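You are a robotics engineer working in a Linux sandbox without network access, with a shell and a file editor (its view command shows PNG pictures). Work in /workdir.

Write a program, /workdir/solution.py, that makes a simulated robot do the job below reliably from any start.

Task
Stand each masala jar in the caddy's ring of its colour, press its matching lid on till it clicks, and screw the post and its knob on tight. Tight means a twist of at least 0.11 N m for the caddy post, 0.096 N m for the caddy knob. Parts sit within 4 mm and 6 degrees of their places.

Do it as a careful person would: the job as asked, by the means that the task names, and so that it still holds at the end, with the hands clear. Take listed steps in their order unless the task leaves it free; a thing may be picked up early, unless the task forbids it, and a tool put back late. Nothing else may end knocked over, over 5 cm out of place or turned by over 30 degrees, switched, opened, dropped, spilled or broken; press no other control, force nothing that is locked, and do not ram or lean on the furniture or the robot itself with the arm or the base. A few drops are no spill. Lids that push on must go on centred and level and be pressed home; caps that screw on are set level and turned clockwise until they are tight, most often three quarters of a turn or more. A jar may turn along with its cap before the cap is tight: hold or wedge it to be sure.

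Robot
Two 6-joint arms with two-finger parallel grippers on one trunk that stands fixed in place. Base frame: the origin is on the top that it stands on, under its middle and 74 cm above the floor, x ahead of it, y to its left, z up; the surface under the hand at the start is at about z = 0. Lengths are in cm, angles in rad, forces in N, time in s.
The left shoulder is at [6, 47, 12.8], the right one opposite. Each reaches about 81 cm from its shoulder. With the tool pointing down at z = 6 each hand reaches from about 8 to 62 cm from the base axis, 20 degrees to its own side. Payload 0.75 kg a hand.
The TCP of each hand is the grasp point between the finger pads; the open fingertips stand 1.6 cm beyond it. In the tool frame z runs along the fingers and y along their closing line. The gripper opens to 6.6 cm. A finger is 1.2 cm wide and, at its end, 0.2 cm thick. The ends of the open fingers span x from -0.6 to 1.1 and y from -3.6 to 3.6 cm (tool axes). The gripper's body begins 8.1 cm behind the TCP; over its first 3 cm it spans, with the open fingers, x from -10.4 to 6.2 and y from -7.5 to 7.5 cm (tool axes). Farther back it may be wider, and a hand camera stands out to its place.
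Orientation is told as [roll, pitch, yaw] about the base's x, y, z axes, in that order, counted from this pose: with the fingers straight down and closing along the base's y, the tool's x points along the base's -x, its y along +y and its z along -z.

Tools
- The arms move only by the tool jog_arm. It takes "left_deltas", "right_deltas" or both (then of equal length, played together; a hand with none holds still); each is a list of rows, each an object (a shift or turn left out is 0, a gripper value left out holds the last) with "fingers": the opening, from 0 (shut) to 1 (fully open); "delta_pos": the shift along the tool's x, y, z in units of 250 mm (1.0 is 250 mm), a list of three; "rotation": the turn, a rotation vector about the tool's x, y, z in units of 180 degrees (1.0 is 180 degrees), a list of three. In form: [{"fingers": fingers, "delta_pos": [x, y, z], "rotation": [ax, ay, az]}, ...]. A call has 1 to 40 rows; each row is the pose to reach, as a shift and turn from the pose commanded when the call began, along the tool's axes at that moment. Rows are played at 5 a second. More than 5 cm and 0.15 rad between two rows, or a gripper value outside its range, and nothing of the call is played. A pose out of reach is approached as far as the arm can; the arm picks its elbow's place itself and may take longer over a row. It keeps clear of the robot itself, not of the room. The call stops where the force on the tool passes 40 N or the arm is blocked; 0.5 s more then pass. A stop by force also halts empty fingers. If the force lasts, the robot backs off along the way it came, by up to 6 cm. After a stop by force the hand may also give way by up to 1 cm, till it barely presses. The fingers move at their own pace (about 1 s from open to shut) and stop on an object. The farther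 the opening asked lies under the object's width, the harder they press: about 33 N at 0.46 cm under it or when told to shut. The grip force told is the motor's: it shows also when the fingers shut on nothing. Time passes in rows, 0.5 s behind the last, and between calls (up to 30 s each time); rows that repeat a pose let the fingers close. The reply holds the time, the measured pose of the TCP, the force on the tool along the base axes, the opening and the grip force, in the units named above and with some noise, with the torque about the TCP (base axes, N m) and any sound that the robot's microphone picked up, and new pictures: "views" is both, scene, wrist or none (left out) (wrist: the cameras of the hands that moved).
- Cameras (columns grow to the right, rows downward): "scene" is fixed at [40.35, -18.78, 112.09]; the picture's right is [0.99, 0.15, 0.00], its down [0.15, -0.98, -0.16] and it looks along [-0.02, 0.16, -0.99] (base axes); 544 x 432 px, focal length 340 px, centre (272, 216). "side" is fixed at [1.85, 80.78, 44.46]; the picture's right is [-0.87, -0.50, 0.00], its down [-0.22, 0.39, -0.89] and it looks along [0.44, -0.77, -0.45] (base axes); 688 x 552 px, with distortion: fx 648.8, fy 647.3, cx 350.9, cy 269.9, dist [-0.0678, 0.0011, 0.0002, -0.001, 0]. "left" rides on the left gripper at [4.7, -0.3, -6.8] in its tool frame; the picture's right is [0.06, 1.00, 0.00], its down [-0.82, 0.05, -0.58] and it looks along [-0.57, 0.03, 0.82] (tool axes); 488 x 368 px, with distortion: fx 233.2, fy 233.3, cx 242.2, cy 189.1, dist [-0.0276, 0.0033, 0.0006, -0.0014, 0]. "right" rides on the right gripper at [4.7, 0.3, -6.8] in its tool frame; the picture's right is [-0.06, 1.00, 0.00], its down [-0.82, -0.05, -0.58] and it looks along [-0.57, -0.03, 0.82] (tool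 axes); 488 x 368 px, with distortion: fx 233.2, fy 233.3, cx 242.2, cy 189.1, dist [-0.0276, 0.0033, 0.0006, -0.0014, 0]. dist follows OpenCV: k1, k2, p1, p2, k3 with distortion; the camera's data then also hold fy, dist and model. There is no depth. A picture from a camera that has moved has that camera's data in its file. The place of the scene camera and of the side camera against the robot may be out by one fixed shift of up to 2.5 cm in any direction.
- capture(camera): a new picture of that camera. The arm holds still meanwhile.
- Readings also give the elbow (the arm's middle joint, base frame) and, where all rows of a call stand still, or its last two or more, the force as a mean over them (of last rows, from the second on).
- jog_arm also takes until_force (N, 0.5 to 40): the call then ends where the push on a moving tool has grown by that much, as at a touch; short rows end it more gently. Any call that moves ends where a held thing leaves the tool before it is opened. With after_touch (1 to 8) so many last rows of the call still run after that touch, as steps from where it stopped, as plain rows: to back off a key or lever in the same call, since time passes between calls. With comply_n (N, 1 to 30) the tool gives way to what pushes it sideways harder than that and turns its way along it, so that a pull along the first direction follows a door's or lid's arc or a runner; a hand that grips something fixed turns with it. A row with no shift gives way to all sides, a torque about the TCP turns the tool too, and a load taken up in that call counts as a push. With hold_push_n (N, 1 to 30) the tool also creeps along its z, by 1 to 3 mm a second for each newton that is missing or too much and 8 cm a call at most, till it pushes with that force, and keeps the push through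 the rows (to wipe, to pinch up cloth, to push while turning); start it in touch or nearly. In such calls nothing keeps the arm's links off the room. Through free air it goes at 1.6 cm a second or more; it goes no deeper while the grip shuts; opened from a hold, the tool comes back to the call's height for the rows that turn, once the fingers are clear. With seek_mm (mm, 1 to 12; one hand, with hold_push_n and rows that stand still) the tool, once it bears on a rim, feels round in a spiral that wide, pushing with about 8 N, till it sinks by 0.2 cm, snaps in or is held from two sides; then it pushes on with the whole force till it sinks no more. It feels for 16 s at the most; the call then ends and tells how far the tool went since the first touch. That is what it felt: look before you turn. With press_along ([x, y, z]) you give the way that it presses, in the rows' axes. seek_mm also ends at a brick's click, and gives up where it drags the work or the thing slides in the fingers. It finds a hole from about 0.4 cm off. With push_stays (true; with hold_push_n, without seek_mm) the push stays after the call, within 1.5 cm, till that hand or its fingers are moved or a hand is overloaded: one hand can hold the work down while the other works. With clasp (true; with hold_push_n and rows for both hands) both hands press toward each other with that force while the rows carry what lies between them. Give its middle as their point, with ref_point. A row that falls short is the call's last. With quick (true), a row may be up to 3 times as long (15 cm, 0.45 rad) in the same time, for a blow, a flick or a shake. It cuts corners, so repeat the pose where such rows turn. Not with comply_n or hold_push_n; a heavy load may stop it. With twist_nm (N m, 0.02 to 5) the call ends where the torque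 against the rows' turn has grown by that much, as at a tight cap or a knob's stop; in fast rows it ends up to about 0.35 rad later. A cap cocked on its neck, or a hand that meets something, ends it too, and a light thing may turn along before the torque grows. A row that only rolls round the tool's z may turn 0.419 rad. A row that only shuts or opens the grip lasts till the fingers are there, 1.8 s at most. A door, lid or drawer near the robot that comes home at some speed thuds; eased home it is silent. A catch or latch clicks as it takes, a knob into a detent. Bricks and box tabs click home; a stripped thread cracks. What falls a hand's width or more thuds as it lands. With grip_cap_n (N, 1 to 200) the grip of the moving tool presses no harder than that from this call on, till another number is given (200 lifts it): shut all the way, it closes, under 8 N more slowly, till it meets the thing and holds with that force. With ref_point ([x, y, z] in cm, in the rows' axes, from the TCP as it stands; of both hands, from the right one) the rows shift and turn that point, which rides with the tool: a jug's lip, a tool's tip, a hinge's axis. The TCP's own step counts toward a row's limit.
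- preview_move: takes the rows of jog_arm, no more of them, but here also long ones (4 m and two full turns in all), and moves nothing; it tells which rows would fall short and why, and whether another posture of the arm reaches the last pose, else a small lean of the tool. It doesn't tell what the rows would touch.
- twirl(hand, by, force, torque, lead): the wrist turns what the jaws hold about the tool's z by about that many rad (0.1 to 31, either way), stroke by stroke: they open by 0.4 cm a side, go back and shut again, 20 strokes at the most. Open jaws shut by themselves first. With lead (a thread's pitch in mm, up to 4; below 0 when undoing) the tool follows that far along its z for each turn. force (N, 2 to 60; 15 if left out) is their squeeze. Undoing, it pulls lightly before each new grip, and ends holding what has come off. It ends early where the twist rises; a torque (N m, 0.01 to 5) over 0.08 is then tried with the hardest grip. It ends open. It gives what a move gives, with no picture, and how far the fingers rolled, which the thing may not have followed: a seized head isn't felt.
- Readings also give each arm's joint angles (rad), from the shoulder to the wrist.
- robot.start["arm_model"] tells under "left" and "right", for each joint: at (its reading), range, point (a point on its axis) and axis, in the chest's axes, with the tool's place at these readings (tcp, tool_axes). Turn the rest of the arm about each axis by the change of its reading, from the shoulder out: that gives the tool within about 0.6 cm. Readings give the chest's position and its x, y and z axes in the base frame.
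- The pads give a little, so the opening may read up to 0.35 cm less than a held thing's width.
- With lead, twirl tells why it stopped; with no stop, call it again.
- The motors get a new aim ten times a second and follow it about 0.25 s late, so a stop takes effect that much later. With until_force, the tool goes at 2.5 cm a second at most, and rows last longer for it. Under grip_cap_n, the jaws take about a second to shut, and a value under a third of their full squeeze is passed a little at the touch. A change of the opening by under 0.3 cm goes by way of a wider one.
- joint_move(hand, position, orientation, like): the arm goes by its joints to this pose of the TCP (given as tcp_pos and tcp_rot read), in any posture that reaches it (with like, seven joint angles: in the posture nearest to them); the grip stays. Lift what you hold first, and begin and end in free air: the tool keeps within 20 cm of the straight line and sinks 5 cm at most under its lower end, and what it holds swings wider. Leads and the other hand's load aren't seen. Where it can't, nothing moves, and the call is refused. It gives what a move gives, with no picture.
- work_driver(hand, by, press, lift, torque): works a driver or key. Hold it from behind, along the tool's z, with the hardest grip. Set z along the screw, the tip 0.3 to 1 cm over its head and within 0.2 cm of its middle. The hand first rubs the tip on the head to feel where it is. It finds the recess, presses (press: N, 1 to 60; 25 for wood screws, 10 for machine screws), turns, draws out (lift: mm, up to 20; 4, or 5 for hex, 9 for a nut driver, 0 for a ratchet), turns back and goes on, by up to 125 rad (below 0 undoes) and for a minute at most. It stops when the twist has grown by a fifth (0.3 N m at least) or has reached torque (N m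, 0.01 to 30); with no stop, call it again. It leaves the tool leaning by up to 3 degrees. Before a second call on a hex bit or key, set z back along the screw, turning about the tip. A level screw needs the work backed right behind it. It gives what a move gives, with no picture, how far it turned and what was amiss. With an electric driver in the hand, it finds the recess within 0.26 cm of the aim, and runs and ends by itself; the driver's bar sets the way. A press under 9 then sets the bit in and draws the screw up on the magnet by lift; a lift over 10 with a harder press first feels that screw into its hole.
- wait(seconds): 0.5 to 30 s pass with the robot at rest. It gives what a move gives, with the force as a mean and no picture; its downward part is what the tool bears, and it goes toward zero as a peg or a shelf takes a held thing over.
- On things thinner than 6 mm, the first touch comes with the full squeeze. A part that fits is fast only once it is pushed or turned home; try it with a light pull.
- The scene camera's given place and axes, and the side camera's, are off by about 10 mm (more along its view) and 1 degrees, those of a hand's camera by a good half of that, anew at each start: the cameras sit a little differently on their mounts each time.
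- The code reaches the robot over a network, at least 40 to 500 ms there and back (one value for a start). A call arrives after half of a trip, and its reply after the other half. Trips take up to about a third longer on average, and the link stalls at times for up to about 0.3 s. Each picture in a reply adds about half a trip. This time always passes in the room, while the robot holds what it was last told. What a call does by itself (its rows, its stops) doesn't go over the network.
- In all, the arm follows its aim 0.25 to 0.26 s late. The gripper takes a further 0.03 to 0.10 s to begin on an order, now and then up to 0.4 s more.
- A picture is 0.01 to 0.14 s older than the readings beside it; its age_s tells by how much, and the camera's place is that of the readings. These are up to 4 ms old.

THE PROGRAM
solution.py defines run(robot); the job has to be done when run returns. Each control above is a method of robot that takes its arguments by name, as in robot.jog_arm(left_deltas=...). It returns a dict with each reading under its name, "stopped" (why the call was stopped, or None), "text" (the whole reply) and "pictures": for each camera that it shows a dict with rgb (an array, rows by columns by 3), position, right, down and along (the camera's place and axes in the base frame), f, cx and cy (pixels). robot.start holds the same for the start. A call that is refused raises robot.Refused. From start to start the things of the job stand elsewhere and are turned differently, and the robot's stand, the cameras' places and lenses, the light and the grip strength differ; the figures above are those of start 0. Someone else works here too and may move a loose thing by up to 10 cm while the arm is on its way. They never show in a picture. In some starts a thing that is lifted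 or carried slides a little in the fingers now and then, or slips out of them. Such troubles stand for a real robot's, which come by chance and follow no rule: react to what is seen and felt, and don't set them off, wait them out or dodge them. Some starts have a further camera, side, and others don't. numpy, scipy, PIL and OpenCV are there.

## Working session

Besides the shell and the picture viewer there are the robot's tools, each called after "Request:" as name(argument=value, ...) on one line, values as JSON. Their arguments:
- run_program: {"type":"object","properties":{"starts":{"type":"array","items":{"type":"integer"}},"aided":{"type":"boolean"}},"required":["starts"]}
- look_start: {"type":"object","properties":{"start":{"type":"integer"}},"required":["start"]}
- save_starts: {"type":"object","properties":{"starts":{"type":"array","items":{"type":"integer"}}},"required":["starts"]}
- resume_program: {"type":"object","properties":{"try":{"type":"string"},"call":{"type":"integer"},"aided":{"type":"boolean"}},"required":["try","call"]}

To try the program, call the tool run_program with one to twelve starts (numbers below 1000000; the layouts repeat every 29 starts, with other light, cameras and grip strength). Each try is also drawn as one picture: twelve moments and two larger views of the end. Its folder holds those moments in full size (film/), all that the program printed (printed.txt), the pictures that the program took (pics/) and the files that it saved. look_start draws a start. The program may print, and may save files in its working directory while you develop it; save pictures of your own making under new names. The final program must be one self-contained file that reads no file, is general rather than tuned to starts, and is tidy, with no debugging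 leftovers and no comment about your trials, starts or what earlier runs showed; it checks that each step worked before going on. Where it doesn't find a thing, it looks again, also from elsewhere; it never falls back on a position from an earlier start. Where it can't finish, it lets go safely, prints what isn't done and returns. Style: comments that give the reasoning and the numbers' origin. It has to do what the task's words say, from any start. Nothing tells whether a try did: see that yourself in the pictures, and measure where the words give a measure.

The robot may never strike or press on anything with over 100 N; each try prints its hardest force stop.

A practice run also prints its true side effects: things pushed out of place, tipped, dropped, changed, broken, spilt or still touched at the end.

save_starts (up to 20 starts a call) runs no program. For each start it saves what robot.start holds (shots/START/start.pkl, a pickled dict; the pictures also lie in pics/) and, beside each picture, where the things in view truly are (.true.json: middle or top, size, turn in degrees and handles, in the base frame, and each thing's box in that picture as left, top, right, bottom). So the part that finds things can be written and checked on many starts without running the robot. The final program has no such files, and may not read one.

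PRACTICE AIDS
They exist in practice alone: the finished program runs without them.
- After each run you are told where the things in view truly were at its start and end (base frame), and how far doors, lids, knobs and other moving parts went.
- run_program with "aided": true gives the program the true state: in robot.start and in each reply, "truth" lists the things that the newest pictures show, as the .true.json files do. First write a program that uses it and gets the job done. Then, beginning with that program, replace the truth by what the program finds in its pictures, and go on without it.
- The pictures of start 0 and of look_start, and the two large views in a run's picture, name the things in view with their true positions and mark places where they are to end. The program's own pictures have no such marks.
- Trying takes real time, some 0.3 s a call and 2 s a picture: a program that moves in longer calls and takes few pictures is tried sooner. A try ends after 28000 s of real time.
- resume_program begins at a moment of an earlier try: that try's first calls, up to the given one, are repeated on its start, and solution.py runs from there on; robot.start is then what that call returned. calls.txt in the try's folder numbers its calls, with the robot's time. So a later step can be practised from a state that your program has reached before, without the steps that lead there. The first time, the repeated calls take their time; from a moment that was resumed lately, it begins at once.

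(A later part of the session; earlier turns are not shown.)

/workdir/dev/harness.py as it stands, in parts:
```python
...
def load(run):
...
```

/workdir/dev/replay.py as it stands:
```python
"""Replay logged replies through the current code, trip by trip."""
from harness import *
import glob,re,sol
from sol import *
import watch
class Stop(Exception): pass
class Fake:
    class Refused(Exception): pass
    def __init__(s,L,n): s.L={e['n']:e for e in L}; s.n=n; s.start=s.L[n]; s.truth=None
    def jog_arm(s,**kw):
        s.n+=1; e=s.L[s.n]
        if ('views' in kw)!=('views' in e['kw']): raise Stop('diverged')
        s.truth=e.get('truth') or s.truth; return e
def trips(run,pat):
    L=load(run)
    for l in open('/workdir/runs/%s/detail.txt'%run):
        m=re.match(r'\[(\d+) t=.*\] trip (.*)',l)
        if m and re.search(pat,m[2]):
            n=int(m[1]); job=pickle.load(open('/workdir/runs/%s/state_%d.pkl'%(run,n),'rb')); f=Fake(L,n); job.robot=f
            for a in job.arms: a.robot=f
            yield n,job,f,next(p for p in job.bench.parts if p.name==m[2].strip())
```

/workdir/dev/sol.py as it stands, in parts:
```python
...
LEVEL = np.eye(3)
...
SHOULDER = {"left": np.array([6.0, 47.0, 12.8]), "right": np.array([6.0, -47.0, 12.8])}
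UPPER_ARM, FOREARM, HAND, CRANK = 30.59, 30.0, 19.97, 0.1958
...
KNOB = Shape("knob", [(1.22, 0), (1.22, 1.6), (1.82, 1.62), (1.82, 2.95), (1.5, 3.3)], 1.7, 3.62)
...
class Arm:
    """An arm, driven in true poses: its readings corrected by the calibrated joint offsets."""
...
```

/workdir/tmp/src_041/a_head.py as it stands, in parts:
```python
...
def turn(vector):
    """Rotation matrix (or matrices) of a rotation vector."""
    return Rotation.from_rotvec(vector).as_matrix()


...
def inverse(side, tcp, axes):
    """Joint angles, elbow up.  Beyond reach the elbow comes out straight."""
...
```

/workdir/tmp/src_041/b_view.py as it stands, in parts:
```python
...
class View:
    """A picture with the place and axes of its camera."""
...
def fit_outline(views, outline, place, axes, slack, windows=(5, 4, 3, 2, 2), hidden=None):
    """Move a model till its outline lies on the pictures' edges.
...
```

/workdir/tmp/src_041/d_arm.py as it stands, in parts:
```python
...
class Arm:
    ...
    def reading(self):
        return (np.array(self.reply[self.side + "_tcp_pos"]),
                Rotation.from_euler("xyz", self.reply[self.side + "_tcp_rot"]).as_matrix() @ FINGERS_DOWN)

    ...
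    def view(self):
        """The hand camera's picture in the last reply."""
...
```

View /workdir/runs/041_start147/film.png

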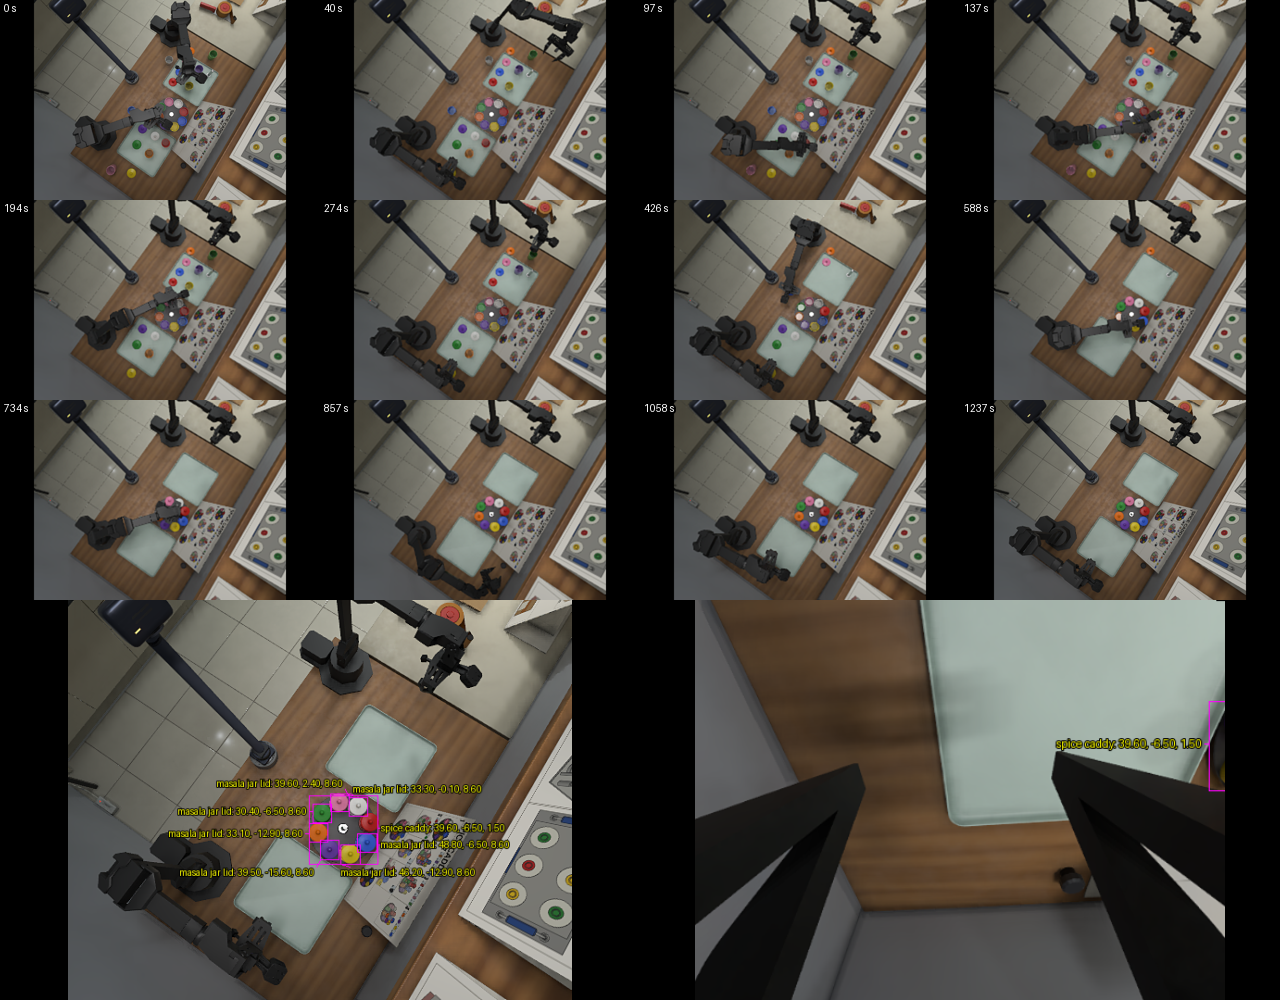

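```bash
cd /workdir; sed -n '645,790p' runs/041_start147/detail.txt | cut -c1-190; sed -n 452,475p runs/041_start147/replies.txt | cut -c1-330
```

```text
  [451] roll 0.03 of 0.03 tw 0.148
  [452] roll 0.03 of 0.03 tw 0.174
  [453] roll 0.03 of 0.03 tw 0.149
[455 t=816.2] check_seat right post 
  [455] fit fit_caddy: d [ 0.002  0.049 -0.007] turn [-0.    -0.     0.004] sup 0.50 n 186 sd [0.031 0.037 0.063]
  [455] fit check_seat: d [-0.219 -0.047  0.064] turn [ 0.475  0.503 -0.   ] sup 0.73 n 106 sd [0.091 0.07  0.111]
  seat off [-0.016 -0.011  0.   ] tilt 0.0 
[455 t=816.2] recover
[455 t=816.2] trip knob
[455 t=816.2] plan knob
  plan right lean 0.70 yaws 1.31 1.71 from [ 65.647 -31.081   0.2  ] wait [16.    -0.167  0.   ]
[455 t=816.2] pick right knob 
  [456] fit refit: d [ 0.058  0.139 -0.092] turn [-0.  0.  0.] sup 0.50 n 37 sd [0.142 0.423 0.309]
  [456] fit refit: d [ 0.137 -0.022  0.042] turn [ 0. -0. -0.] sup 0.35 n 12 sd [0.978 1.731 1.299]
  TROUBLE in pick the right arm fell short of its aim
  TROUBLE in trip the right arm fell short of its aim
[457 t=825.4] recover
[460 t=827.9] trip knob
[460 t=827.9] plan knob
  plan right lean 0.70 yaws 1.31 1.71 from [ 65.647 -31.081   0.2  ] wait [16.    -0.167  0.   ]
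[460 t=827.9] pick right knob 
  [461] fit refit: d [-0.025  0.117  0.082] turn [-0. -0.  0.] sup 0.27 n 9 sd [0.983 1.704 1.23 ]
[462 t=835.2] recover
[462 t=835.2] trip knob
[462 t=835.2] search knob
  [465] locate knob True 3.6s 0.77/146 0.71/126 0.63/120 0.65/112 0.70/126 0.78/150 0.53/116 0.63/113 0.60/110 0.54/118 0.50/109 0.51/113 0.00/0
     middle [ 66.016 -30.814   1.52 ] tilt 0 
[465 t=846.9] plan knob
  plan right lean 0.85 yaws 1.14 1.71 from [ 66.016 -30.814  -0.13 ] wait [16.    -0.167  0.   ]
[465 t=846.9] pick right knob 
  [466] fit refit: d [-0.008 -0.191  0.099] turn [-0. -0. -0.] sup 0.15 n 5 sd [0.281 2.887 1.716]
  [467] fit refit: d [-0.002  0.24   0.046] turn [-0. -0. -0.] sup 0.28 n 10 sd [1.383 1.996 2.175]
[467 t=859.9] recover
[467 t=859.9] trip knob
[467 t=859.9] search knob
  [470] locate knob True 3.4s 0.76/145 0.66/117 0.58/116 0.61/105 0.72/140 0.70/121 0.53/116 0.64/117 0.62/122 0.58/101 0.46/102 0.53/116 0.00/0
     middle [ 66.07  -30.864   1.463] tilt 0 
[470 t=871.5] plan knob
  plan right lean 0.85 yaws 1.14 1.71 from [ 66.07  -30.864  -0.187] wait [16.    -0.167  0.   ]
[470 t=871.5] pick right knob 
  [471] fit refit: d [0.014 0.061 0.059] turn [-0. -0. -0.] sup 0.20 n 7 sd [0.402 3.082 1.847]
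[472 t=884.3] recover
[472 t=884.3] trip knob
[472 t=884.3] search knob
  [475] locate knob False 3.2s 0.80/154 0.70/123 0.57/117 0.65/112 0.81/156 0.70/126 0.56/122 0.59/125 0.64/111 0.48/106 0.72/141 0.55/120 0.00/0
     middle [ 66.057 -30.856   1.553] tilt 1 
[483 t=921.2] plan knob
  plan right lean 0.85 yaws 1.31 1.71 from [ 65.808 -30.921   0.2  ] wait [16.    -0.167  0.   ]
[483 t=921.2] pick right knob 
  [484] fit refit: d [0.145 0.032 0.137] turn [-0. -0.  0.] sup 0.28 n 10 sd [0.738 1.707 0.914]
  [484] fit refit: d [-0.042 -0.166 -0.012] turn [ 0.  0. -0.] sup 0.15 n 5 sd [2.637 1.739 1.954]
[485 t=932.1] recover
[485 t=932.1] trip knob
[485 t=932.1] search knob
  [488] locate knob False 4.0s 0.76/142 0.66/110 0.57/96 0.62/116 0.61/104 0.63/112 0.54/118 0.58/97 0.77/145 0.59/118 0.52/113 0.36/57 0.00/0
     middle [ 66.04  -30.835   1.527] tilt 2 
[496 t=969.8] plan knob
  plan right lean 0.70 yaws 1.31 1.71 from [ 65.591 -31.191   0.2  ] wait [16.    -0.167  0.   ]
[496 t=969.8] pick right knob 
  [497] fit refit: d [ 0.095  0.497 -0.296] turn [-0.  0.  0.] sup 0.47 n 35 sd [0.158 0.449 0.327]
  [497] fit refit: d [0.377 0.291 0.086] turn [-0. -0. -0.] sup 0.31 n 11 sd [0.851 1.575 1.123]
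  [498] fit refit: d [-0.119  0.349  0.091] turn [-0.  0. -0.] sup 0.47 n 17 sd [0.654 2.088 2.008]
[498 t=981.3] recover
[498 t=981.3] trip knob
[498 t=981.3] search knob
  [501] locate knob False 3.9s 0.66/107 0.65/113 0.57/94 0.53/103 0.63/108 0.52/102 0.66/123 0.51/109 0.56/101 0.57/102 0.46/97 0.48/107 0.00/0
     middle [ 66.167 -30.776   1.5  ] tilt 9 
[509 t=1018.8] plan knob
  plan right lean 0.70 yaws 1.31 1.71 from [ 65.557 -30.997   0.2  ] wait [16.    -0.167  0.   ]
[509 t=1018.8] pick right knob 
  [510] fit refit: d [ 0.164  0.523 -0.31 ] turn [-0.  0.  0.] sup 0.47 n 35 sd [0.147 0.424 0.316]
  [510] fit refit: d [0.015 0.194 0.116] turn [-0. -0. -0.] sup 0.32 n 11 sd [0.922 1.596 1.193]
  [511] fit refit: d [-0.21   0.488  0.098] turn [-0. -0.  0.] sup 0.50 n 19 sd [0.66  2.087 1.981]
[511 t=1030.0] recover
[511 t=1030.0] trip knob
[511 t=1030.0] search knob
  [514] locate knob False 3.7s 0.75/140 0.67/117 0.57/98 0.51/106 0.69/116 0.73/139 0.60/107 0.55/121 0.57/114 0.40/88 0.64/115 0.53/92 0.00/0
     middle [ 66.048 -30.855   1.499] tilt 1 
  [522] locate knob False 10.2s 0.75/242 0.68/172 0.67/169 0.75/240 0.61/203 0.56/192 0.59/214 0.45/145 0.43/106 0.00/0 0.43/9 0.00/0 0.41/30
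     middle [ 65.967 -30.876   1.451] tilt 1 
  [531] locate knob True 9.4s 0.55/103 0.51/93 0.54/97 0.52/108 0.48/93 0.49/88 0.48/109 0.47/87 0.52/107 0.38/93 0.56/68 0.44/102 0.00/0
     middle [54.254  6.445  4.2  ] tilt 28 
[531 t=1106.8] plan knob
  plan left lean 0.18 yaws 0.34 -1.36 from [54.435  5.681  2.749] wait [16.    -0.167  0.   ]
[531 t=1106.8] pick left knob 
  [532] fit refit: d [ 0.457 -0.325 -0.098] turn [-1.297  0.907 -0.62 ] sup 0.67 n 41 sd [0.437 0.366 0.606]
  [534] steer r -0.01 t -0.17 z 0.31 ang 0.004 F [0.9, -1.5, 2.9]
  [534] fit refit: d [-0.039  0.074  0.051] turn [ 1.073  2.453 -1.248] sup 0.59 n 36 sd [0.319 0.229 0.316]
  [535] steer r 0.09 t -0.12 z 0.34 ang 0.013 F [-0.2, 0.9, 3.2]
  [536] steer r 0.08 t -0.20 z 0.11 ang 0.022 F [-0.7, -0.3, 3.8]
  [537] steer r -0.10 t -0.15 z -0.29 ang 0.014 F [-7.0, 3.9, 3.1]
  [538] steer r -0.00 t -0.06 z -0.33 ang 0.011 F [-7.1, 4.7, 2.7]
  TROUBLE in pick the fingers shut to 0.0 cm, which is not the knob's width
  TROUBLE in trip the fingers shut to 0.0 cm, which is not the knob's width
[539 t=1133.4] recover
[542 t=1136.1] trip knob
[542 t=1136.1] search knob
  [545] locate knob True 3.2s 0.70/105 0.62/49 0.76/47 0.77/58 0.75/111 0.78/43 0.67/49 0.63/73 0.73/119 0.44/44 0.63/97 0.66/61 0.42/32
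     middle [56.213  6.519  3.582] tilt 38 
[545 t=1148.1] plan knob
  TROUBLE in plan no hand can get at the knob and its seat
  TROUBLE in trip no hand can get at the knob and its seat
[545 t=1148.1] recover
[545 t=1148.1] trip knob
[545 t=1148.1] search knob
  [548] locate knob True 2.9s 0.67/93 0.63/93 0.65/102 0.56/84 0.67/98 0.66/92 0.68/32 0.68/38 0.64/78 0.48/62 0.57/28 0.56/60 0.27/21
     middle [56.177  6.455  3.616] tilt 35 
[548 t=1164.5] plan knob
  TROUBLE in plan no hand can get at the knob and its seat
  TROUBLE in trip no hand can get at the knob and its seat
[548 t=1164.5] recover
[548 t=1164.5] trip knob
[548 t=1164.5] search knob
  [551] locate knob True 2.9s 0.73/101 0.69/101 0.65/90 0.61/87 0.62/97 0.60/77 0.65/91 0.64/25 0.65/34 0.64/41 0.53/71 0.48/36 0.24/19
     middle [55.979  6.289  3.606] tilt 27 
[551 t=1180.4] plan knob
  TROUBLE in plan no hand can get at the knob and its seat
  TROUBLE in trip no hand can get at the knob and its seat
[551 t=1180.4] recover
[551 t=1180.4] trip knob
[551 t=1180.4] search knob
  [554] locate knob True 3.0s 0.67/98 0.66/95 0.63/101 0.64/90 0.68/94 0.66/99 0.63/86 0.66/96 0.62/108 0.79/41 0.67/40 0.78/50 0.42/32
     middle [56.004  6.292  3.474] tilt 126 
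[554 t=1196.3] plan knob
  TROUBLE in plan no hand can get at the knob and its seat
  TROUBLE in trip no hand can get at the knob and its seat
[554 t=1196.3] recover
[554 t=1196.3] trip knob
[554 t=1196.3] search knob
  [557] locate knob True 3.1s 0.65/90 0.66/94 0.63/91 0.67/93 0.63/92 0.68/107 0.69/94 0.63/124 0.51/28 0.54/41 0.64/119 0.48/45 0.23/18
     middle [55.762  6.542  4.138] tilt 130 
[557 t=1212.0] plan knob
  TROUBLE in plan no hand can get at the knob and its seat
  TROUBLE in trip no hand can get at the knob and its seat
[557 t=1212.0] recover
[557 t=1212.0] trip knob
[557 t=1212.0] search knob
  [560] locate knob True 3.0s 0.67/95 0.70/112 0.69/104 0.66/94 0.65/98 0.66/101 0.58/79 0.59/118 0.71/46 0.53/54 0.60/69 0.44/51 0.31/23
     middle [55.988  6.529  3.811] tilt 35 
[560 t=1227.8] plan knob
  TROUBLE in plan no hand can get at the knob and its seat
  TROUBLE in trip no hand can get at the knob and its seat
[560 t=1227.8] recover
451 t=810.8 screw jog_arm {'right_deltas': 4} | [39.67, -7.07, 10.56] [-0.012, -0.052, 2.813] F[-2.6, -3.7, 3.9] T[-0.15, 0.01, 0.19] w1.65 g32.6 | 
452 t=812.2 screw jog_arm {'right_deltas': 4} | [39.69, -7.06, 10.58] [-0.012, -0.052, 2.786] F[-3.6, -4.4, 4.0] T[-0.1, -0.13, 0.21] w1.65 g33.1 | 
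453 t=813.5 screw jog_arm {'right_deltas': 4} | [39.69, -7.07, 10.58] [-0.009, -0.053, 2.752] F[-2.6, -4.1, 4.1] T[-0.18, -0.08, 0.19] w1.66 g32.7 | 
454 t=814.9 screw jog_arm {'right_deltas': 3, 'views': 'wrist'} | [39.63, -7.05, 10.34] [-0.005, -0.057, 2.728] F[-2.0, -2.0, 1.1] T[-0.05, -0.01, 0.03] w3.58 g0.2 | 
455 t=816.2 screw jog_arm {'right_deltas': 3} | [39.53, -7.38, 22.07] [-0.007, -0.054, 2.754] F[-6.2, -5.9, -3.2] T[0.09, 0.01, 0.01] w3.58 g0.1 | 
456 t=823.5 pick jog_arm {'right_deltas': 21, 'views': 'wrist'} | [64.59, -36.14, 10.88] [0.07, -0.755, 1.258] F[-5.7, -0.1, -0.1] T[-0.08, 0.14, 0.11] w6.58 g0.1 | 
457 t=825.4 pick jog_arm {'right_deltas': 10, 'views': 'wrist'} | [62.96, -38.38, 25.5] [0.024, -0.764, 1.313] F[-2.7, 0.2, 0.5] T[-0.03, -0.09, -0.1] w6.58 g0.1 | right hand out of reach, approached as far as the arm can: row 6 (row 6: the arm is stretched; short by 1.2 cm and 0.0 rad)
458 t=826.2 recover jog_arm {'right_deltas': 1} | [62.97, -38.45, 25.05] [0.049, -0.757, 1.293] F[-2.0, -0.4, 0.0] T[-0.03, -0.08, -0.12] w6.58 g0.0 | 
459 t=826.9 recover jog_arm {'right_deltas': 1} | [62.98, -38.45, 25.05] [0.049, -0.757, 1.293] F[-1.3, -0.3, -0.3] T[0.02, -0.12, -0.07] w6.58 g0.1 | 
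460 t=827.9 recover jog_arm {'right_deltas': 2} | [63.24, -38.42, 23.18] [0.068, -0.761, 1.283] F[11.1, -1.6, 1.3] T[0.04, 0.08, 0.09] w6.58 g0.0 | 
461 t=832.5 pick jog_arm {'right_deltas': 10, 'views': 'wrist'} | [63.8, -36.89, 10.52] [0.061, -0.744, 1.246] F[2.7, -0.7, 1.8] T[-0.06, 0.13, 0.07] w6.58 g0.1 | 
462 t=835.2 pick jog_arm {'right_deltas': 10, 'views': 'wrist'} | [62.61, -39.29, 23.57] [0.065, -0.735, 1.27] F[-8.6, 0.8, -1.8] T[0.05, 0.05, 0.09] w6.58 g0.0 | 
463 t=839.1 search jog_arm {'right_deltas': 16, 'views': 'wrist'} | [54.87, -34.97, 23.65] [0.052, 0.056, 0.257] F[9.8, 3.3, 2.5] T[0.08, -0.1, 0.0] w6.58 g0.1 | 
464 t=842.3 search jog_arm {'right_deltas': 13, 'views': 'wrist'} | [55.3, -38.31, 24.12] [0.077, -0.009, 1.147] F[3.0, 0.9, 0.9] T[-0.08, 0.11, -0.01] w6.58 g0.0 | 
465 t=846.9 search jog_arm {'right_deltas': 20, 'views': 'wrist'} | [53.7, -31.82, 24.3] [-0.012, 0.072, -0.645] F[2.1, -0.1, 0.7] T[0.03, 0.04, 0.03] w6.58 g0.0 | 
466 t=857.4 pick jog_arm {'right_deltas': 22, 'views': 'wrist'} | [63.44, -37.29, 10.06] [0.065, -0.89, 1.064] F[0.8, -0.7, 1.2] T[0.0, 0.09, 0.11] w6.58 g0.1 | 
467 t=859.9 pick jog_arm {'right_deltas': 9, 'views': 'wrist'} | [61.68, -39.79, 20.75] [0.107, -0.88, 1.045] F[1.1, -0.2, -2.4] T[0.08, -0.1, -0.09] w6.58 g0.0 | 
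468 t=863.7 search jog_arm {'right_deltas': 16, 'views': 'wrist'} | [54.32, -34.89, 24.83] [0.052, 0.039, 0.26] F[-8.2, -2.3, -3.9] T[0.09, -0.12, -0.02] w6.58 g0.1 | 
469 t=866.9 search jog_arm {'right_deltas': 13, 'views': 'wrist'} | [55.09, -38.03, 24.69] [0.066, -0.014, 1.152] F[-8.0, -1.4, -4.4] T[0.0, -0.13, -0.04] w6.58 g0.1 | 
470 t=871.5 search jog_arm {'right_deltas': 20, 'views': 'wrist'} | [53.52, -31.71, 24.62] [-0.007, 0.066, -0.639] F[4.3, 1.1, 2.3] T[-0.05, 0.13, 0.04] w6.58 g0.1 | 
471 t=881.8 pick jog_arm {'right_deltas': 22, 'views': 'wrist'} | [63.5, -37.27, 9.95] [0.063, -0.889, 1.065] F[0.6, -1.1, 2.0] T[0.0, 0.1, 0.13] w6.58 g0.1 | 
472 t=884.3 pick jog_arm {'right_deltas': 9, 'views': 'wrist'} | [62.34, -39.66, 20.87] [0.112, -0.885, 1.042] F[0.7, 0.1, -2.2] T[0.07, -0.11, -0.11] w6.58 g0.0 | 
473 t=888.1 search jog_arm {'right_deltas': 16, 'views': 'wrist'} | [54.25, -34.89, 24.74] [0.05, 0.038, 0.26] F[-7.3, -1.5, -5.0] T[0.08, -0.12, 0.03] w6.58 g0.0 | 
474 t=891.4 search jog_arm {'right_deltas': 13, 'views': 'wrist'} | [55.18, -38.16, 24.77] [0.061, -0.017, 1.155] F[2.6, 0.1, 2.3] T[0.01, 0.14, 0.02] w6.58 g0.0 | 
```

```bash
cd /workdir; ls runs/041_start147/ov | tail -40 | tr '\n' ' '; cat dev/mont.py; python3 - <<'EOF'
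import cv2,numpy as np
R='runs/041_start147/ov/'
a=[cv2.resize(cv2.imread(R+n),(732,552)) for n in ('456.jpg','466.jpg','498.jpg','534.jpg')]
cv2.imwrite('/tmp/m.png',np.vstack([np.hstack(a[:2]),np.hstack(a[2:])]))
EOF
```

```text
376.jpg 380.jpg 385.jpg 387.jpg 389.jpg 393.jpg 395.jpg 402.jpg 406.jpg 414.jpg 419.jpg 424.jpg 430.jpg 455.jpg 456.jpg 461.jpg 465_loc.jpg 466.jpg 467.jpg 470_loc.jpg 471.jpg 475_loc.jpg 484.jpg 488_loc.jpg 497.jpg 498.jpg 501_loc.jpg 510.jpg 511.jpg 514_loc.jpg 522_loc.jpg 531_loc.jpg 532.jpg 534.jpg 545_loc.jpg 548_loc.jpg 551_loc.jpg 554_loc.jpg 557_loc.jpg 560_loc.jpg import sys,cv2,numpy as np
def mont(ims,cols,out,S=1):
    ims=[cv2.resize(i,None,fx=S,fy=S,interpolation=cv2.INTER_CUBIC if S>1 else cv2.INTER_AREA) if S!=1 else i for i in ims]
    H=max(i.shape[0] for i in ims); W=max(i.shape[1] for i in ims); rows=-(-len(ims)//cols)
    M=np.zeros((rows*H,cols*W,3),np.uint8)
    for k,i in enumerate(ims): M[k//cols*H:k//cols*H+i.shape[0],k%cols*W:k%cols*W+i.shape[1]]=i
    cv2.imwrite(out,M)
if __name__=='__main__':
    out,cols,S=sys.argv[1],int(sys.argv[2]),float(sys.argv[3]); ims=[]
    for f in sys.argv[4:]:
        i=cv2.imread(f); cv2.putText(i,f.split('/')[-1][:-4],(3,14),0,.45,(0,255,255),1); ims.append(i)
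    mont(ims,cols,out,S)
```

View /tmp/m.png

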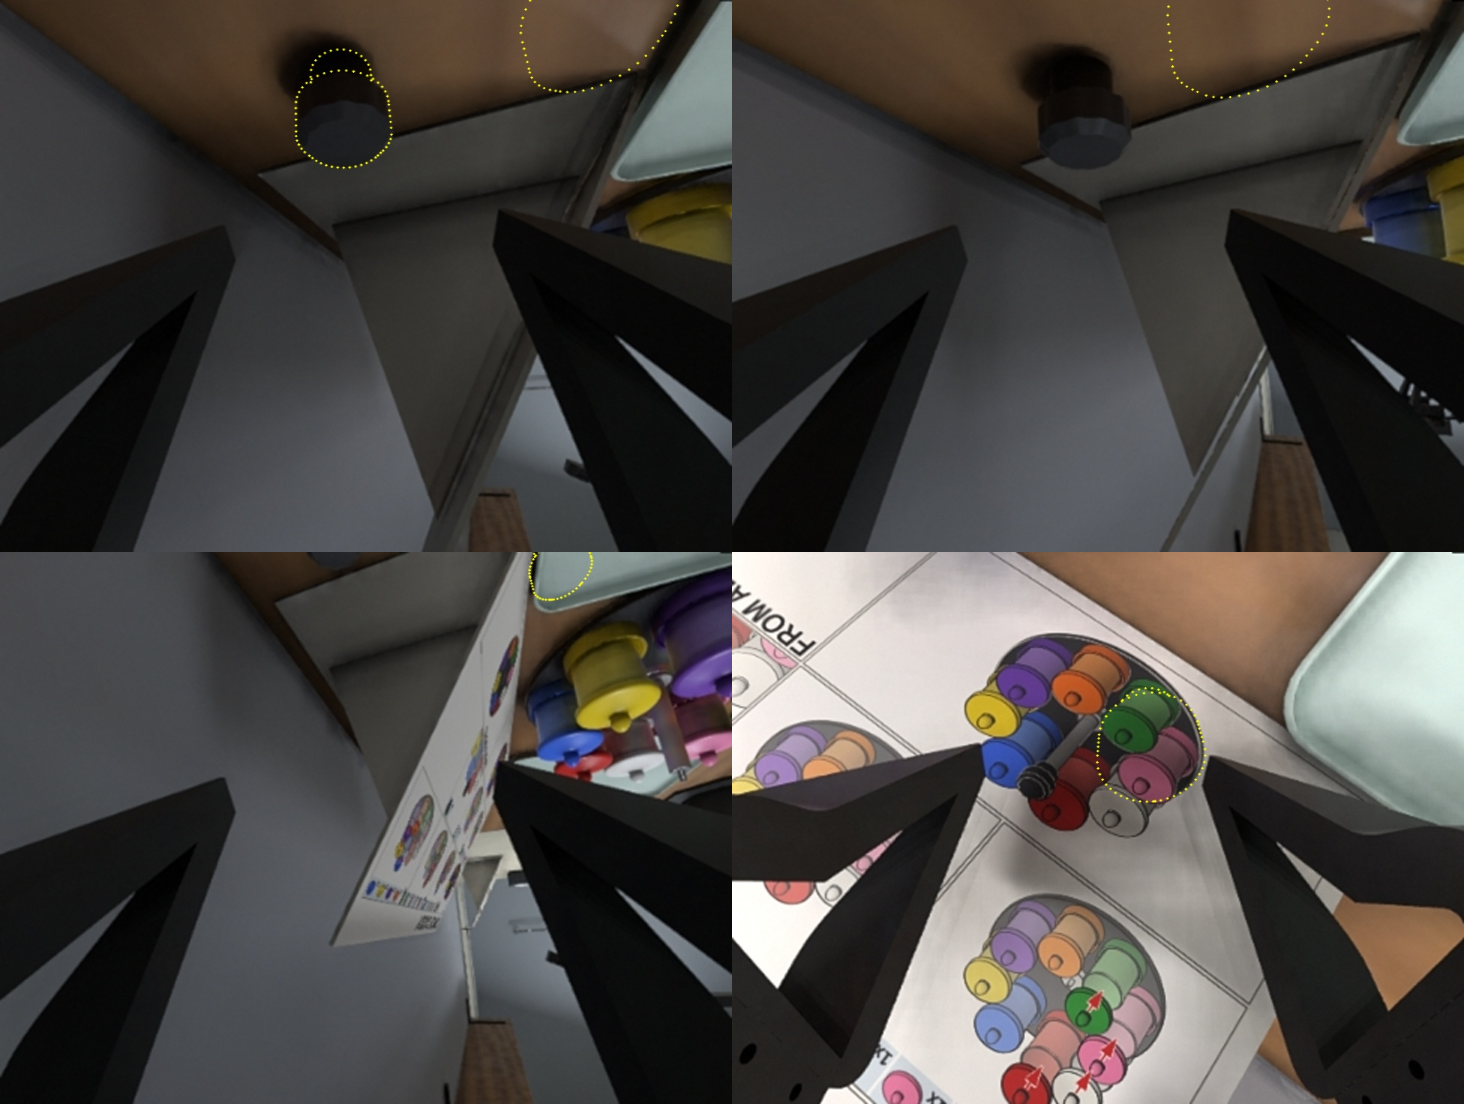

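```bash
cd /workdir; grep -h "out of reach" runs/*/replies.txt | sed 's/.*deltas.: \([0-9]*\).*| \(.*out of reach.*\)/\1 \2/' | cut -c1-260 | tail -30; cat > dev/t43.py <<'EOF'
from replay import *
def rows(run,n,side):
    L={e['n']:e for e in load(run)}
    # rebuild the commanded pose from the start
    a=Arm(type('R',(),{'start':L[0]})(),side); p,R=a.aim
    for k in range(1,n+1):
        e=L[k]; rs=e['kw'].get(side+'_deltas')
        if not rs: continue
        P=[(p+R@np.array(r['delta_pos'])*25,R@turn(np.array(r['rotation'])*np.pi)) for r in rs]
        a.reply=e
        if k>=n-1:
            print(k,'from',p,inverse(side,p,R))
            for i,(x,X) in enumerate(P): print('  ',i+1,x,inverse(side,x,X),'%.2f'%np.linalg.norm(x-X[:,2]*HAND-SHOULDER[side]))
            print('   read',a.reading()[0],e[side+'_joint angles'] if side+'_joint angles' in e else [k for k in e if 'joint' in k])
        p,R=a.reading() if e['stopped'] else P[-1]
rows('041_start147',457,'right'); rows('041_start148',500,'left')
EOF
cd dev; python3 t43.py | cut -c1-150 | tail -42
```

```text
26 right hand out of reach, approached as far as the arm can: row 11 (row 11: joint 5 at its end (1 is at the shoulder); short by 3.2 cm and 0.122 rad)
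15 right hand out of reach, approached as far as the arm can: row 1 (row 1: joint 5 at its end (1 is at the shoulder); short by 4.5 cm and 0.0 rad)
20 right hand out of reach, approached as far as the arm can: row 1 (row 1: joint 5 at its end (1 is at the shoulder); short by 2.5 cm and 0.0 rad)
13 right hand out of reach, approached as far as the arm can: row 1 (row 1: joint 5 at its end (1 is at the shoulder); short by 2.4 cm and 0.087 rad)
6 right hand out of reach, approached as far as the arm can: row 4 (row 4: joint 5 at its end (1 is at the shoulder); short by 3.7 cm and 0.087 rad)
7 right hand out of reach, approached as far as the arm can: row 3 (row 3: joint 6 at its end (1 is at the shoulder); short by 2.2 cm and 0.105 rad)
10 right hand out of reach, approached as far as the arm can: row 3 (row 3: joint 6 at its end (1 is at the shoulder); short by 2.8 cm and 0.07 rad) / the right upper arm leant on something, up to 46 N / hardest press of base, trunk or arm so far: 45 N / stops
1 right hand out of reach, approached as far as the arm can: row 1 (row 1: the arm would meet the robot's body; short by 0.9 cm and 0.0 rad)
1 right hand out of reach, approached as far as the arm can: row 1 (row 1: the arm would meet the robot's body; short by 0.4 cm and 0.0 rad)
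2 left hand out of reach, approached as far as the arm can: row 2 (row 2: the arm would meet the robot's body; short by 0.7 cm and 0.0 rad)
2 left hand out of reach, approached as far as the arm can: row 2 (row 2: the arm would meet the robot's body; short by 0.6 cm and 0.0 rad)
2 left hand out of reach, approached as far as the arm can: row 2 (row 2: the arm would meet the robot's body; short by 0.5 cm and 0.0 rad)
2 left hand out of reach, approached as far as the arm can: row 2 (row 2: the arm would meet the robot's body; short by 0.4 cm and 0.0 rad)
2 left hand out of reach, approached as far as the arm can: row 2 (row 2: the arm would meet the robot's body; short by 0.4 cm and 0.0 rad)
2 left hand out of reach, approached as far as the arm can: row 2 (row 2: the arm would meet the robot's body; short by 2.3 cm and 0.0 rad)
2 left hand out of reach, approached as far as the arm can: row 2 (row 2: the arm would meet the robot's body; short by 0.7 cm and 0.0 rad)
21 right hand out of reach, approached as far as the arm can: row 12 (row 12: the arm is stretched; short by 1.1 cm and 0.035 rad)
17 left hand out of reach, approached as far as the arm can: row 13 (row 13: the arm is stretched; short by 3.0 cm and 0.035 rad)
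10 right hand out of reach, approached as far as the arm can: row 6 (row 6: the arm is stretched; short by 1.2 cm and 0.0 rad)
3 left hand out of reach, approached as far as the arm can: row 1 (row 1: the arm is stretched; short by 0.0 cm and 0.052 rad)
   4 [ 44.647 -10.463  21.333] [ 0.697  0.728  0.51   0.171  1.883 -1.749] 59.84
   5 [ 47.042 -12.353  21.332] [ 0.621  0.736  0.502  0.228  1.864 -1.691] 59.88
   6 [ 49.345 -14.405  21.396] [ 0.545  0.744  0.495  0.285  1.845 -1.634] 59.91
   7 [ 51.548 -16.62   21.523] [ 0.47   0.753  0.487  0.341  1.826 -1.577] 59.95
   8 [ 53.642 -19.     21.714] [ 0.395  0.761  0.48   0.398  1.808 -1.52 ] 59.98
   9 [ 55.614 -21.543  21.966] [ 0.32   0.769  0.472  0.454  1.789 -1.464] 60.01
   10 [ 57.454 -24.252  22.278] [ 0.246  0.777  0.465  0.51   1.771 -1.407] 60.04
   11 [ 59.148 -27.126  22.649] [ 0.171  0.785  0.457  0.566  1.752 -1.351] 60.07
   12 [ 60.683 -30.163  23.078] [ 0.097  0.793  0.45   0.622  1.733 -1.294] 60.10
   13 [ 62.041 -33.36   23.562] [ 0.022  0.801  0.442  0.678  1.715 -1.238] 60.13
   14 [ 63.206 -36.713  24.101] [-0.052  0.809  0.435  0.734  1.696 -1.181] 60.16
   15 [ 63.206 -36.713  24.101] [-0.052  0.809  0.435  0.734  1.696 -1.181] 60.16
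   16 [ 63.71  -36.699  20.903] [-0.052  0.768  0.623  0.73   1.582 -1.275] 59.21
   17 [ 64.214 -36.685  17.706] [-0.052  0.769  0.731  0.735  1.497 -1.342] 58.43
   18 [ 64.301 -36.677  14.481] [-0.052  0.767  0.843  0.745  1.411 -1.413] 57.44
   19 [ 64.389 -36.669  11.255] [-0.052  0.782  0.924  0.76   1.338 -1.476] 56.62
   20 [ 64.389 -36.669  11.255] [-0.052  0.782  0.924  0.76   1.338 -1.476] 56.62
   21 [ 64.389 -36.669  11.255] [-0.052  0.782  0.924  0.76   1.338 -1.476] 56.62
   read [ 64.59 -36.14  10.88] [-0.045, 0.819, 0.0, 0.873, 0.763, 1.37, -1.461]
457 from [ 64.389 -36.669  11.255] [-0.052  0.782  0.924  0.76   1.338 -1.476]
   1 [ 64.339 -36.67   13.245] [-0.052  0.771  0.877  0.75   1.382 -1.437] 57.10
   2 [ 64.339 -36.67   13.245] [-0.052  0.771  0.877  0.75   1.382 -1.437] 57.10
   3 [ 64.306 -37.169  16.576] [-0.064  0.771  0.771  0.75   1.472 -1.379] 58.10
   4 [ 63.875 -37.753  19.862] [-0.076  0.768  0.666  0.75   1.562 -1.319] 58.92
   5 [ 63.088 -38.399  23.061] [-0.087  0.766  0.559  0.748  1.654 -1.258] 59.59
   6 [ 61.996 -39.096  26.154] [-0.098  0.771  0.435  0.748  1.753 -1.191] 60.16
   7 [ 61.996 -39.096  26.154] [-0.098  0.771  0.435  0.748  1.753 -1.191] 60.16
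   8 [ 63.022 -39.18   24.176] [-0.098  0.808  0.435  0.745  1.725 -1.215] 60.16
   9 [ 63.022 -39.18   24.176] [-0.098  0.808  0.435  0.745  1.725 -1.215] 60.16
   10 [ 63.022 -39.18   24.176] [-0.098  0.808  0.435  0.745  1.725 -1.215] 60.16
   read [ 62.96 -38.38  25.5 ] [-0.089, 0.888, 0.0, 0.241, 0.78, 1.799, -1.143]
499 from [39.38   3.713 15.506] [-0.907  0.753  0.656 -0.02   1.723 -2.001]
   1 [39.378  3.715 15.506] [-0.907  0.753  0.656 -0.02   1.723 -1.971] 58.99
   2 [39.378  3.715 15.506] [-0.907  0.753  0.656 -0.02   1.723 -1.971] 58.99
   3 [39.378  3.715 15.506] [-0.907  0.753  0.656 -0.02   1.723 -1.971] 58.99
   4 [39.378  3.715 15.506] [-0.907  0.753  0.656 -0.02   1.723 -1.971] 58.99
   read [39.46  3.85 16.16] [0.904, 0.744, 0.0, 0.649, 0.021, 1.728, 2.035]
500 from [39.378  3.715 15.506] [-0.907  0.753  0.656 -0.02   1.723 -1.971]
   1 [39.378  3.715 15.506] [-0.907  0.753  0.656 -0.02   1.723 -1.971] 58.99
   2 [39.378  3.715 15.506] [-0.907  0.753  0.656 -0.02   1.723 -1.971] 58.99
   3 [39.378  3.715 15.506] [-0.907  0.753  0.656 -0.02   1.723 -1.971] 58.99
   read [39.46  3.85 16.18] [0.904, 0.744, 0.0, 0.649, 0.021, 1.728, 2.035]
```

```bash
cd /workdir; cat > dev/t44.py <<'EOF'
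from replay import *
run='041_start147'
L={e['n']:e for e in load(run)}
job=pickle.load(open('/workdir/runs/%s/state_455.pkl'%run,'rb')); arm=job.arms[1]
fe=sol.find_edges
for n in (456,461,466,471,484,497):
    arm.reply=L[n]; v=arm.view(); out=[]
    for least in (2.5,1.8,1.2,0.8):
        sol.find_edges=lambda view,at,normals,window: fe(view,at,normals,window,least)
        f=fit_outline([v],KNOB.outline,np.array([65.9,-30.9,0.1]),LEVEL,[.5,.5,.25,0,0,0],(8,6,5,4,3,2,2))
        g=[fit_outline([v],KNOB.outline,np.array([65.9,-30.9,0.1])+d,LEVEL,[.5,.5,.25,0,0,0],(8,6,5,4,3,2,2)).support for d in np.array([[5,0,0],[-5,0,0],[0,5,0],[4,5,0],[-4,4,0],[0,10,0]])]
        out.append('%s %.2f (false %.2f)'%(f.place,f.support,max(g)))
    print(n,*out)
# grain of several starts
for run in sorted(glob.glob('/workdir/runs/0[34][189]_*'))[-14:]:
    e=pickle.load(open(sorted(glob.glob(run+'/log*.pkl'))[0],'rb')); o=[]
    for cam in ('left','right'):
        v=View(e['pictures'][cam]); s=np.linalg.norm(v.lab[:,1:]-v.lab[:,:-1],axis=2); Lm=v.lab[:,1:,0]
        o+=['%.2f/%.2f'%(np.median(s[Lm<20]),np.median(s[Lm>35]))]
    print(run[-12:],o)
EOF
cd dev; python3 t44.py
```

```text
456 [ 66.19  -30.955   0.082] 0.49 (false 0.20) [ 66.169 -31.017   0.123] 0.53 (false 0.17) [ 66.241 -30.807  -0.012] 0.54 (false 0.25) [ 66.238 -30.822   0.001] 0.66 (false 0.53)
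461 [ 65.987 -30.878  -0.255] 0.45 (false 0.17) [ 65.974 -30.904  -0.242] 0.49 (false 0.22) [ 65.978 -30.892  -0.246] 0.53 (false 0.31) [ 66.009 -30.815  -0.289] 0.64 (false 0.67)
466 [ 65.908 -31.06   -0.104] 0.54 (false 0.16) [ 65.904 -31.07   -0.099] 0.58 (false 0.21) [ 65.901 -31.076  -0.096] 0.59 (false 0.34) [ 65.904 -31.063  -0.102] 0.64 (false 0.55)
471 [ 65.911 -31.055  -0.123] 0.55 (false 0.17) [ 65.911 -31.055  -0.121] 0.55 (false 0.17) [ 65.912 -31.052  -0.123] 0.59 (false 0.42) [ 65.91  -31.059  -0.123] 0.64 (false 0.57)
484 [ 65.984 -31.01   -0.132] 0.49 (false 0.12) [ 65.976 -31.027  -0.124] 0.49 (false 0.21) [ 65.981 -30.999  -0.137] 0.53 (false 0.36) [ 65.979 -30.998  -0.136] 0.55 (false 0.58)
497 [ 65.996 -31.043  -0.109] 0.50 (false 0.18) [ 65.992 -31.059  -0.101] 0.53 (false 0.26) [ 66.086 -30.812  -0.242] 0.64 (false 0.33) [ 66.089 -30.775  -0.266] 0.66 (false 0.59)Traceback (most recent call last):
  File "/workdir/dev/t44.py", line 16, in <module>
    e=pickle.load(open(sorted(glob.glob(run+'/log*.pkl'))[0],'rb')); o=[]
                       ~~~~~~~~~~~~~~~~~~~~~~~~~~~~~~~~~~^^^
IndexError: list index out of range
```

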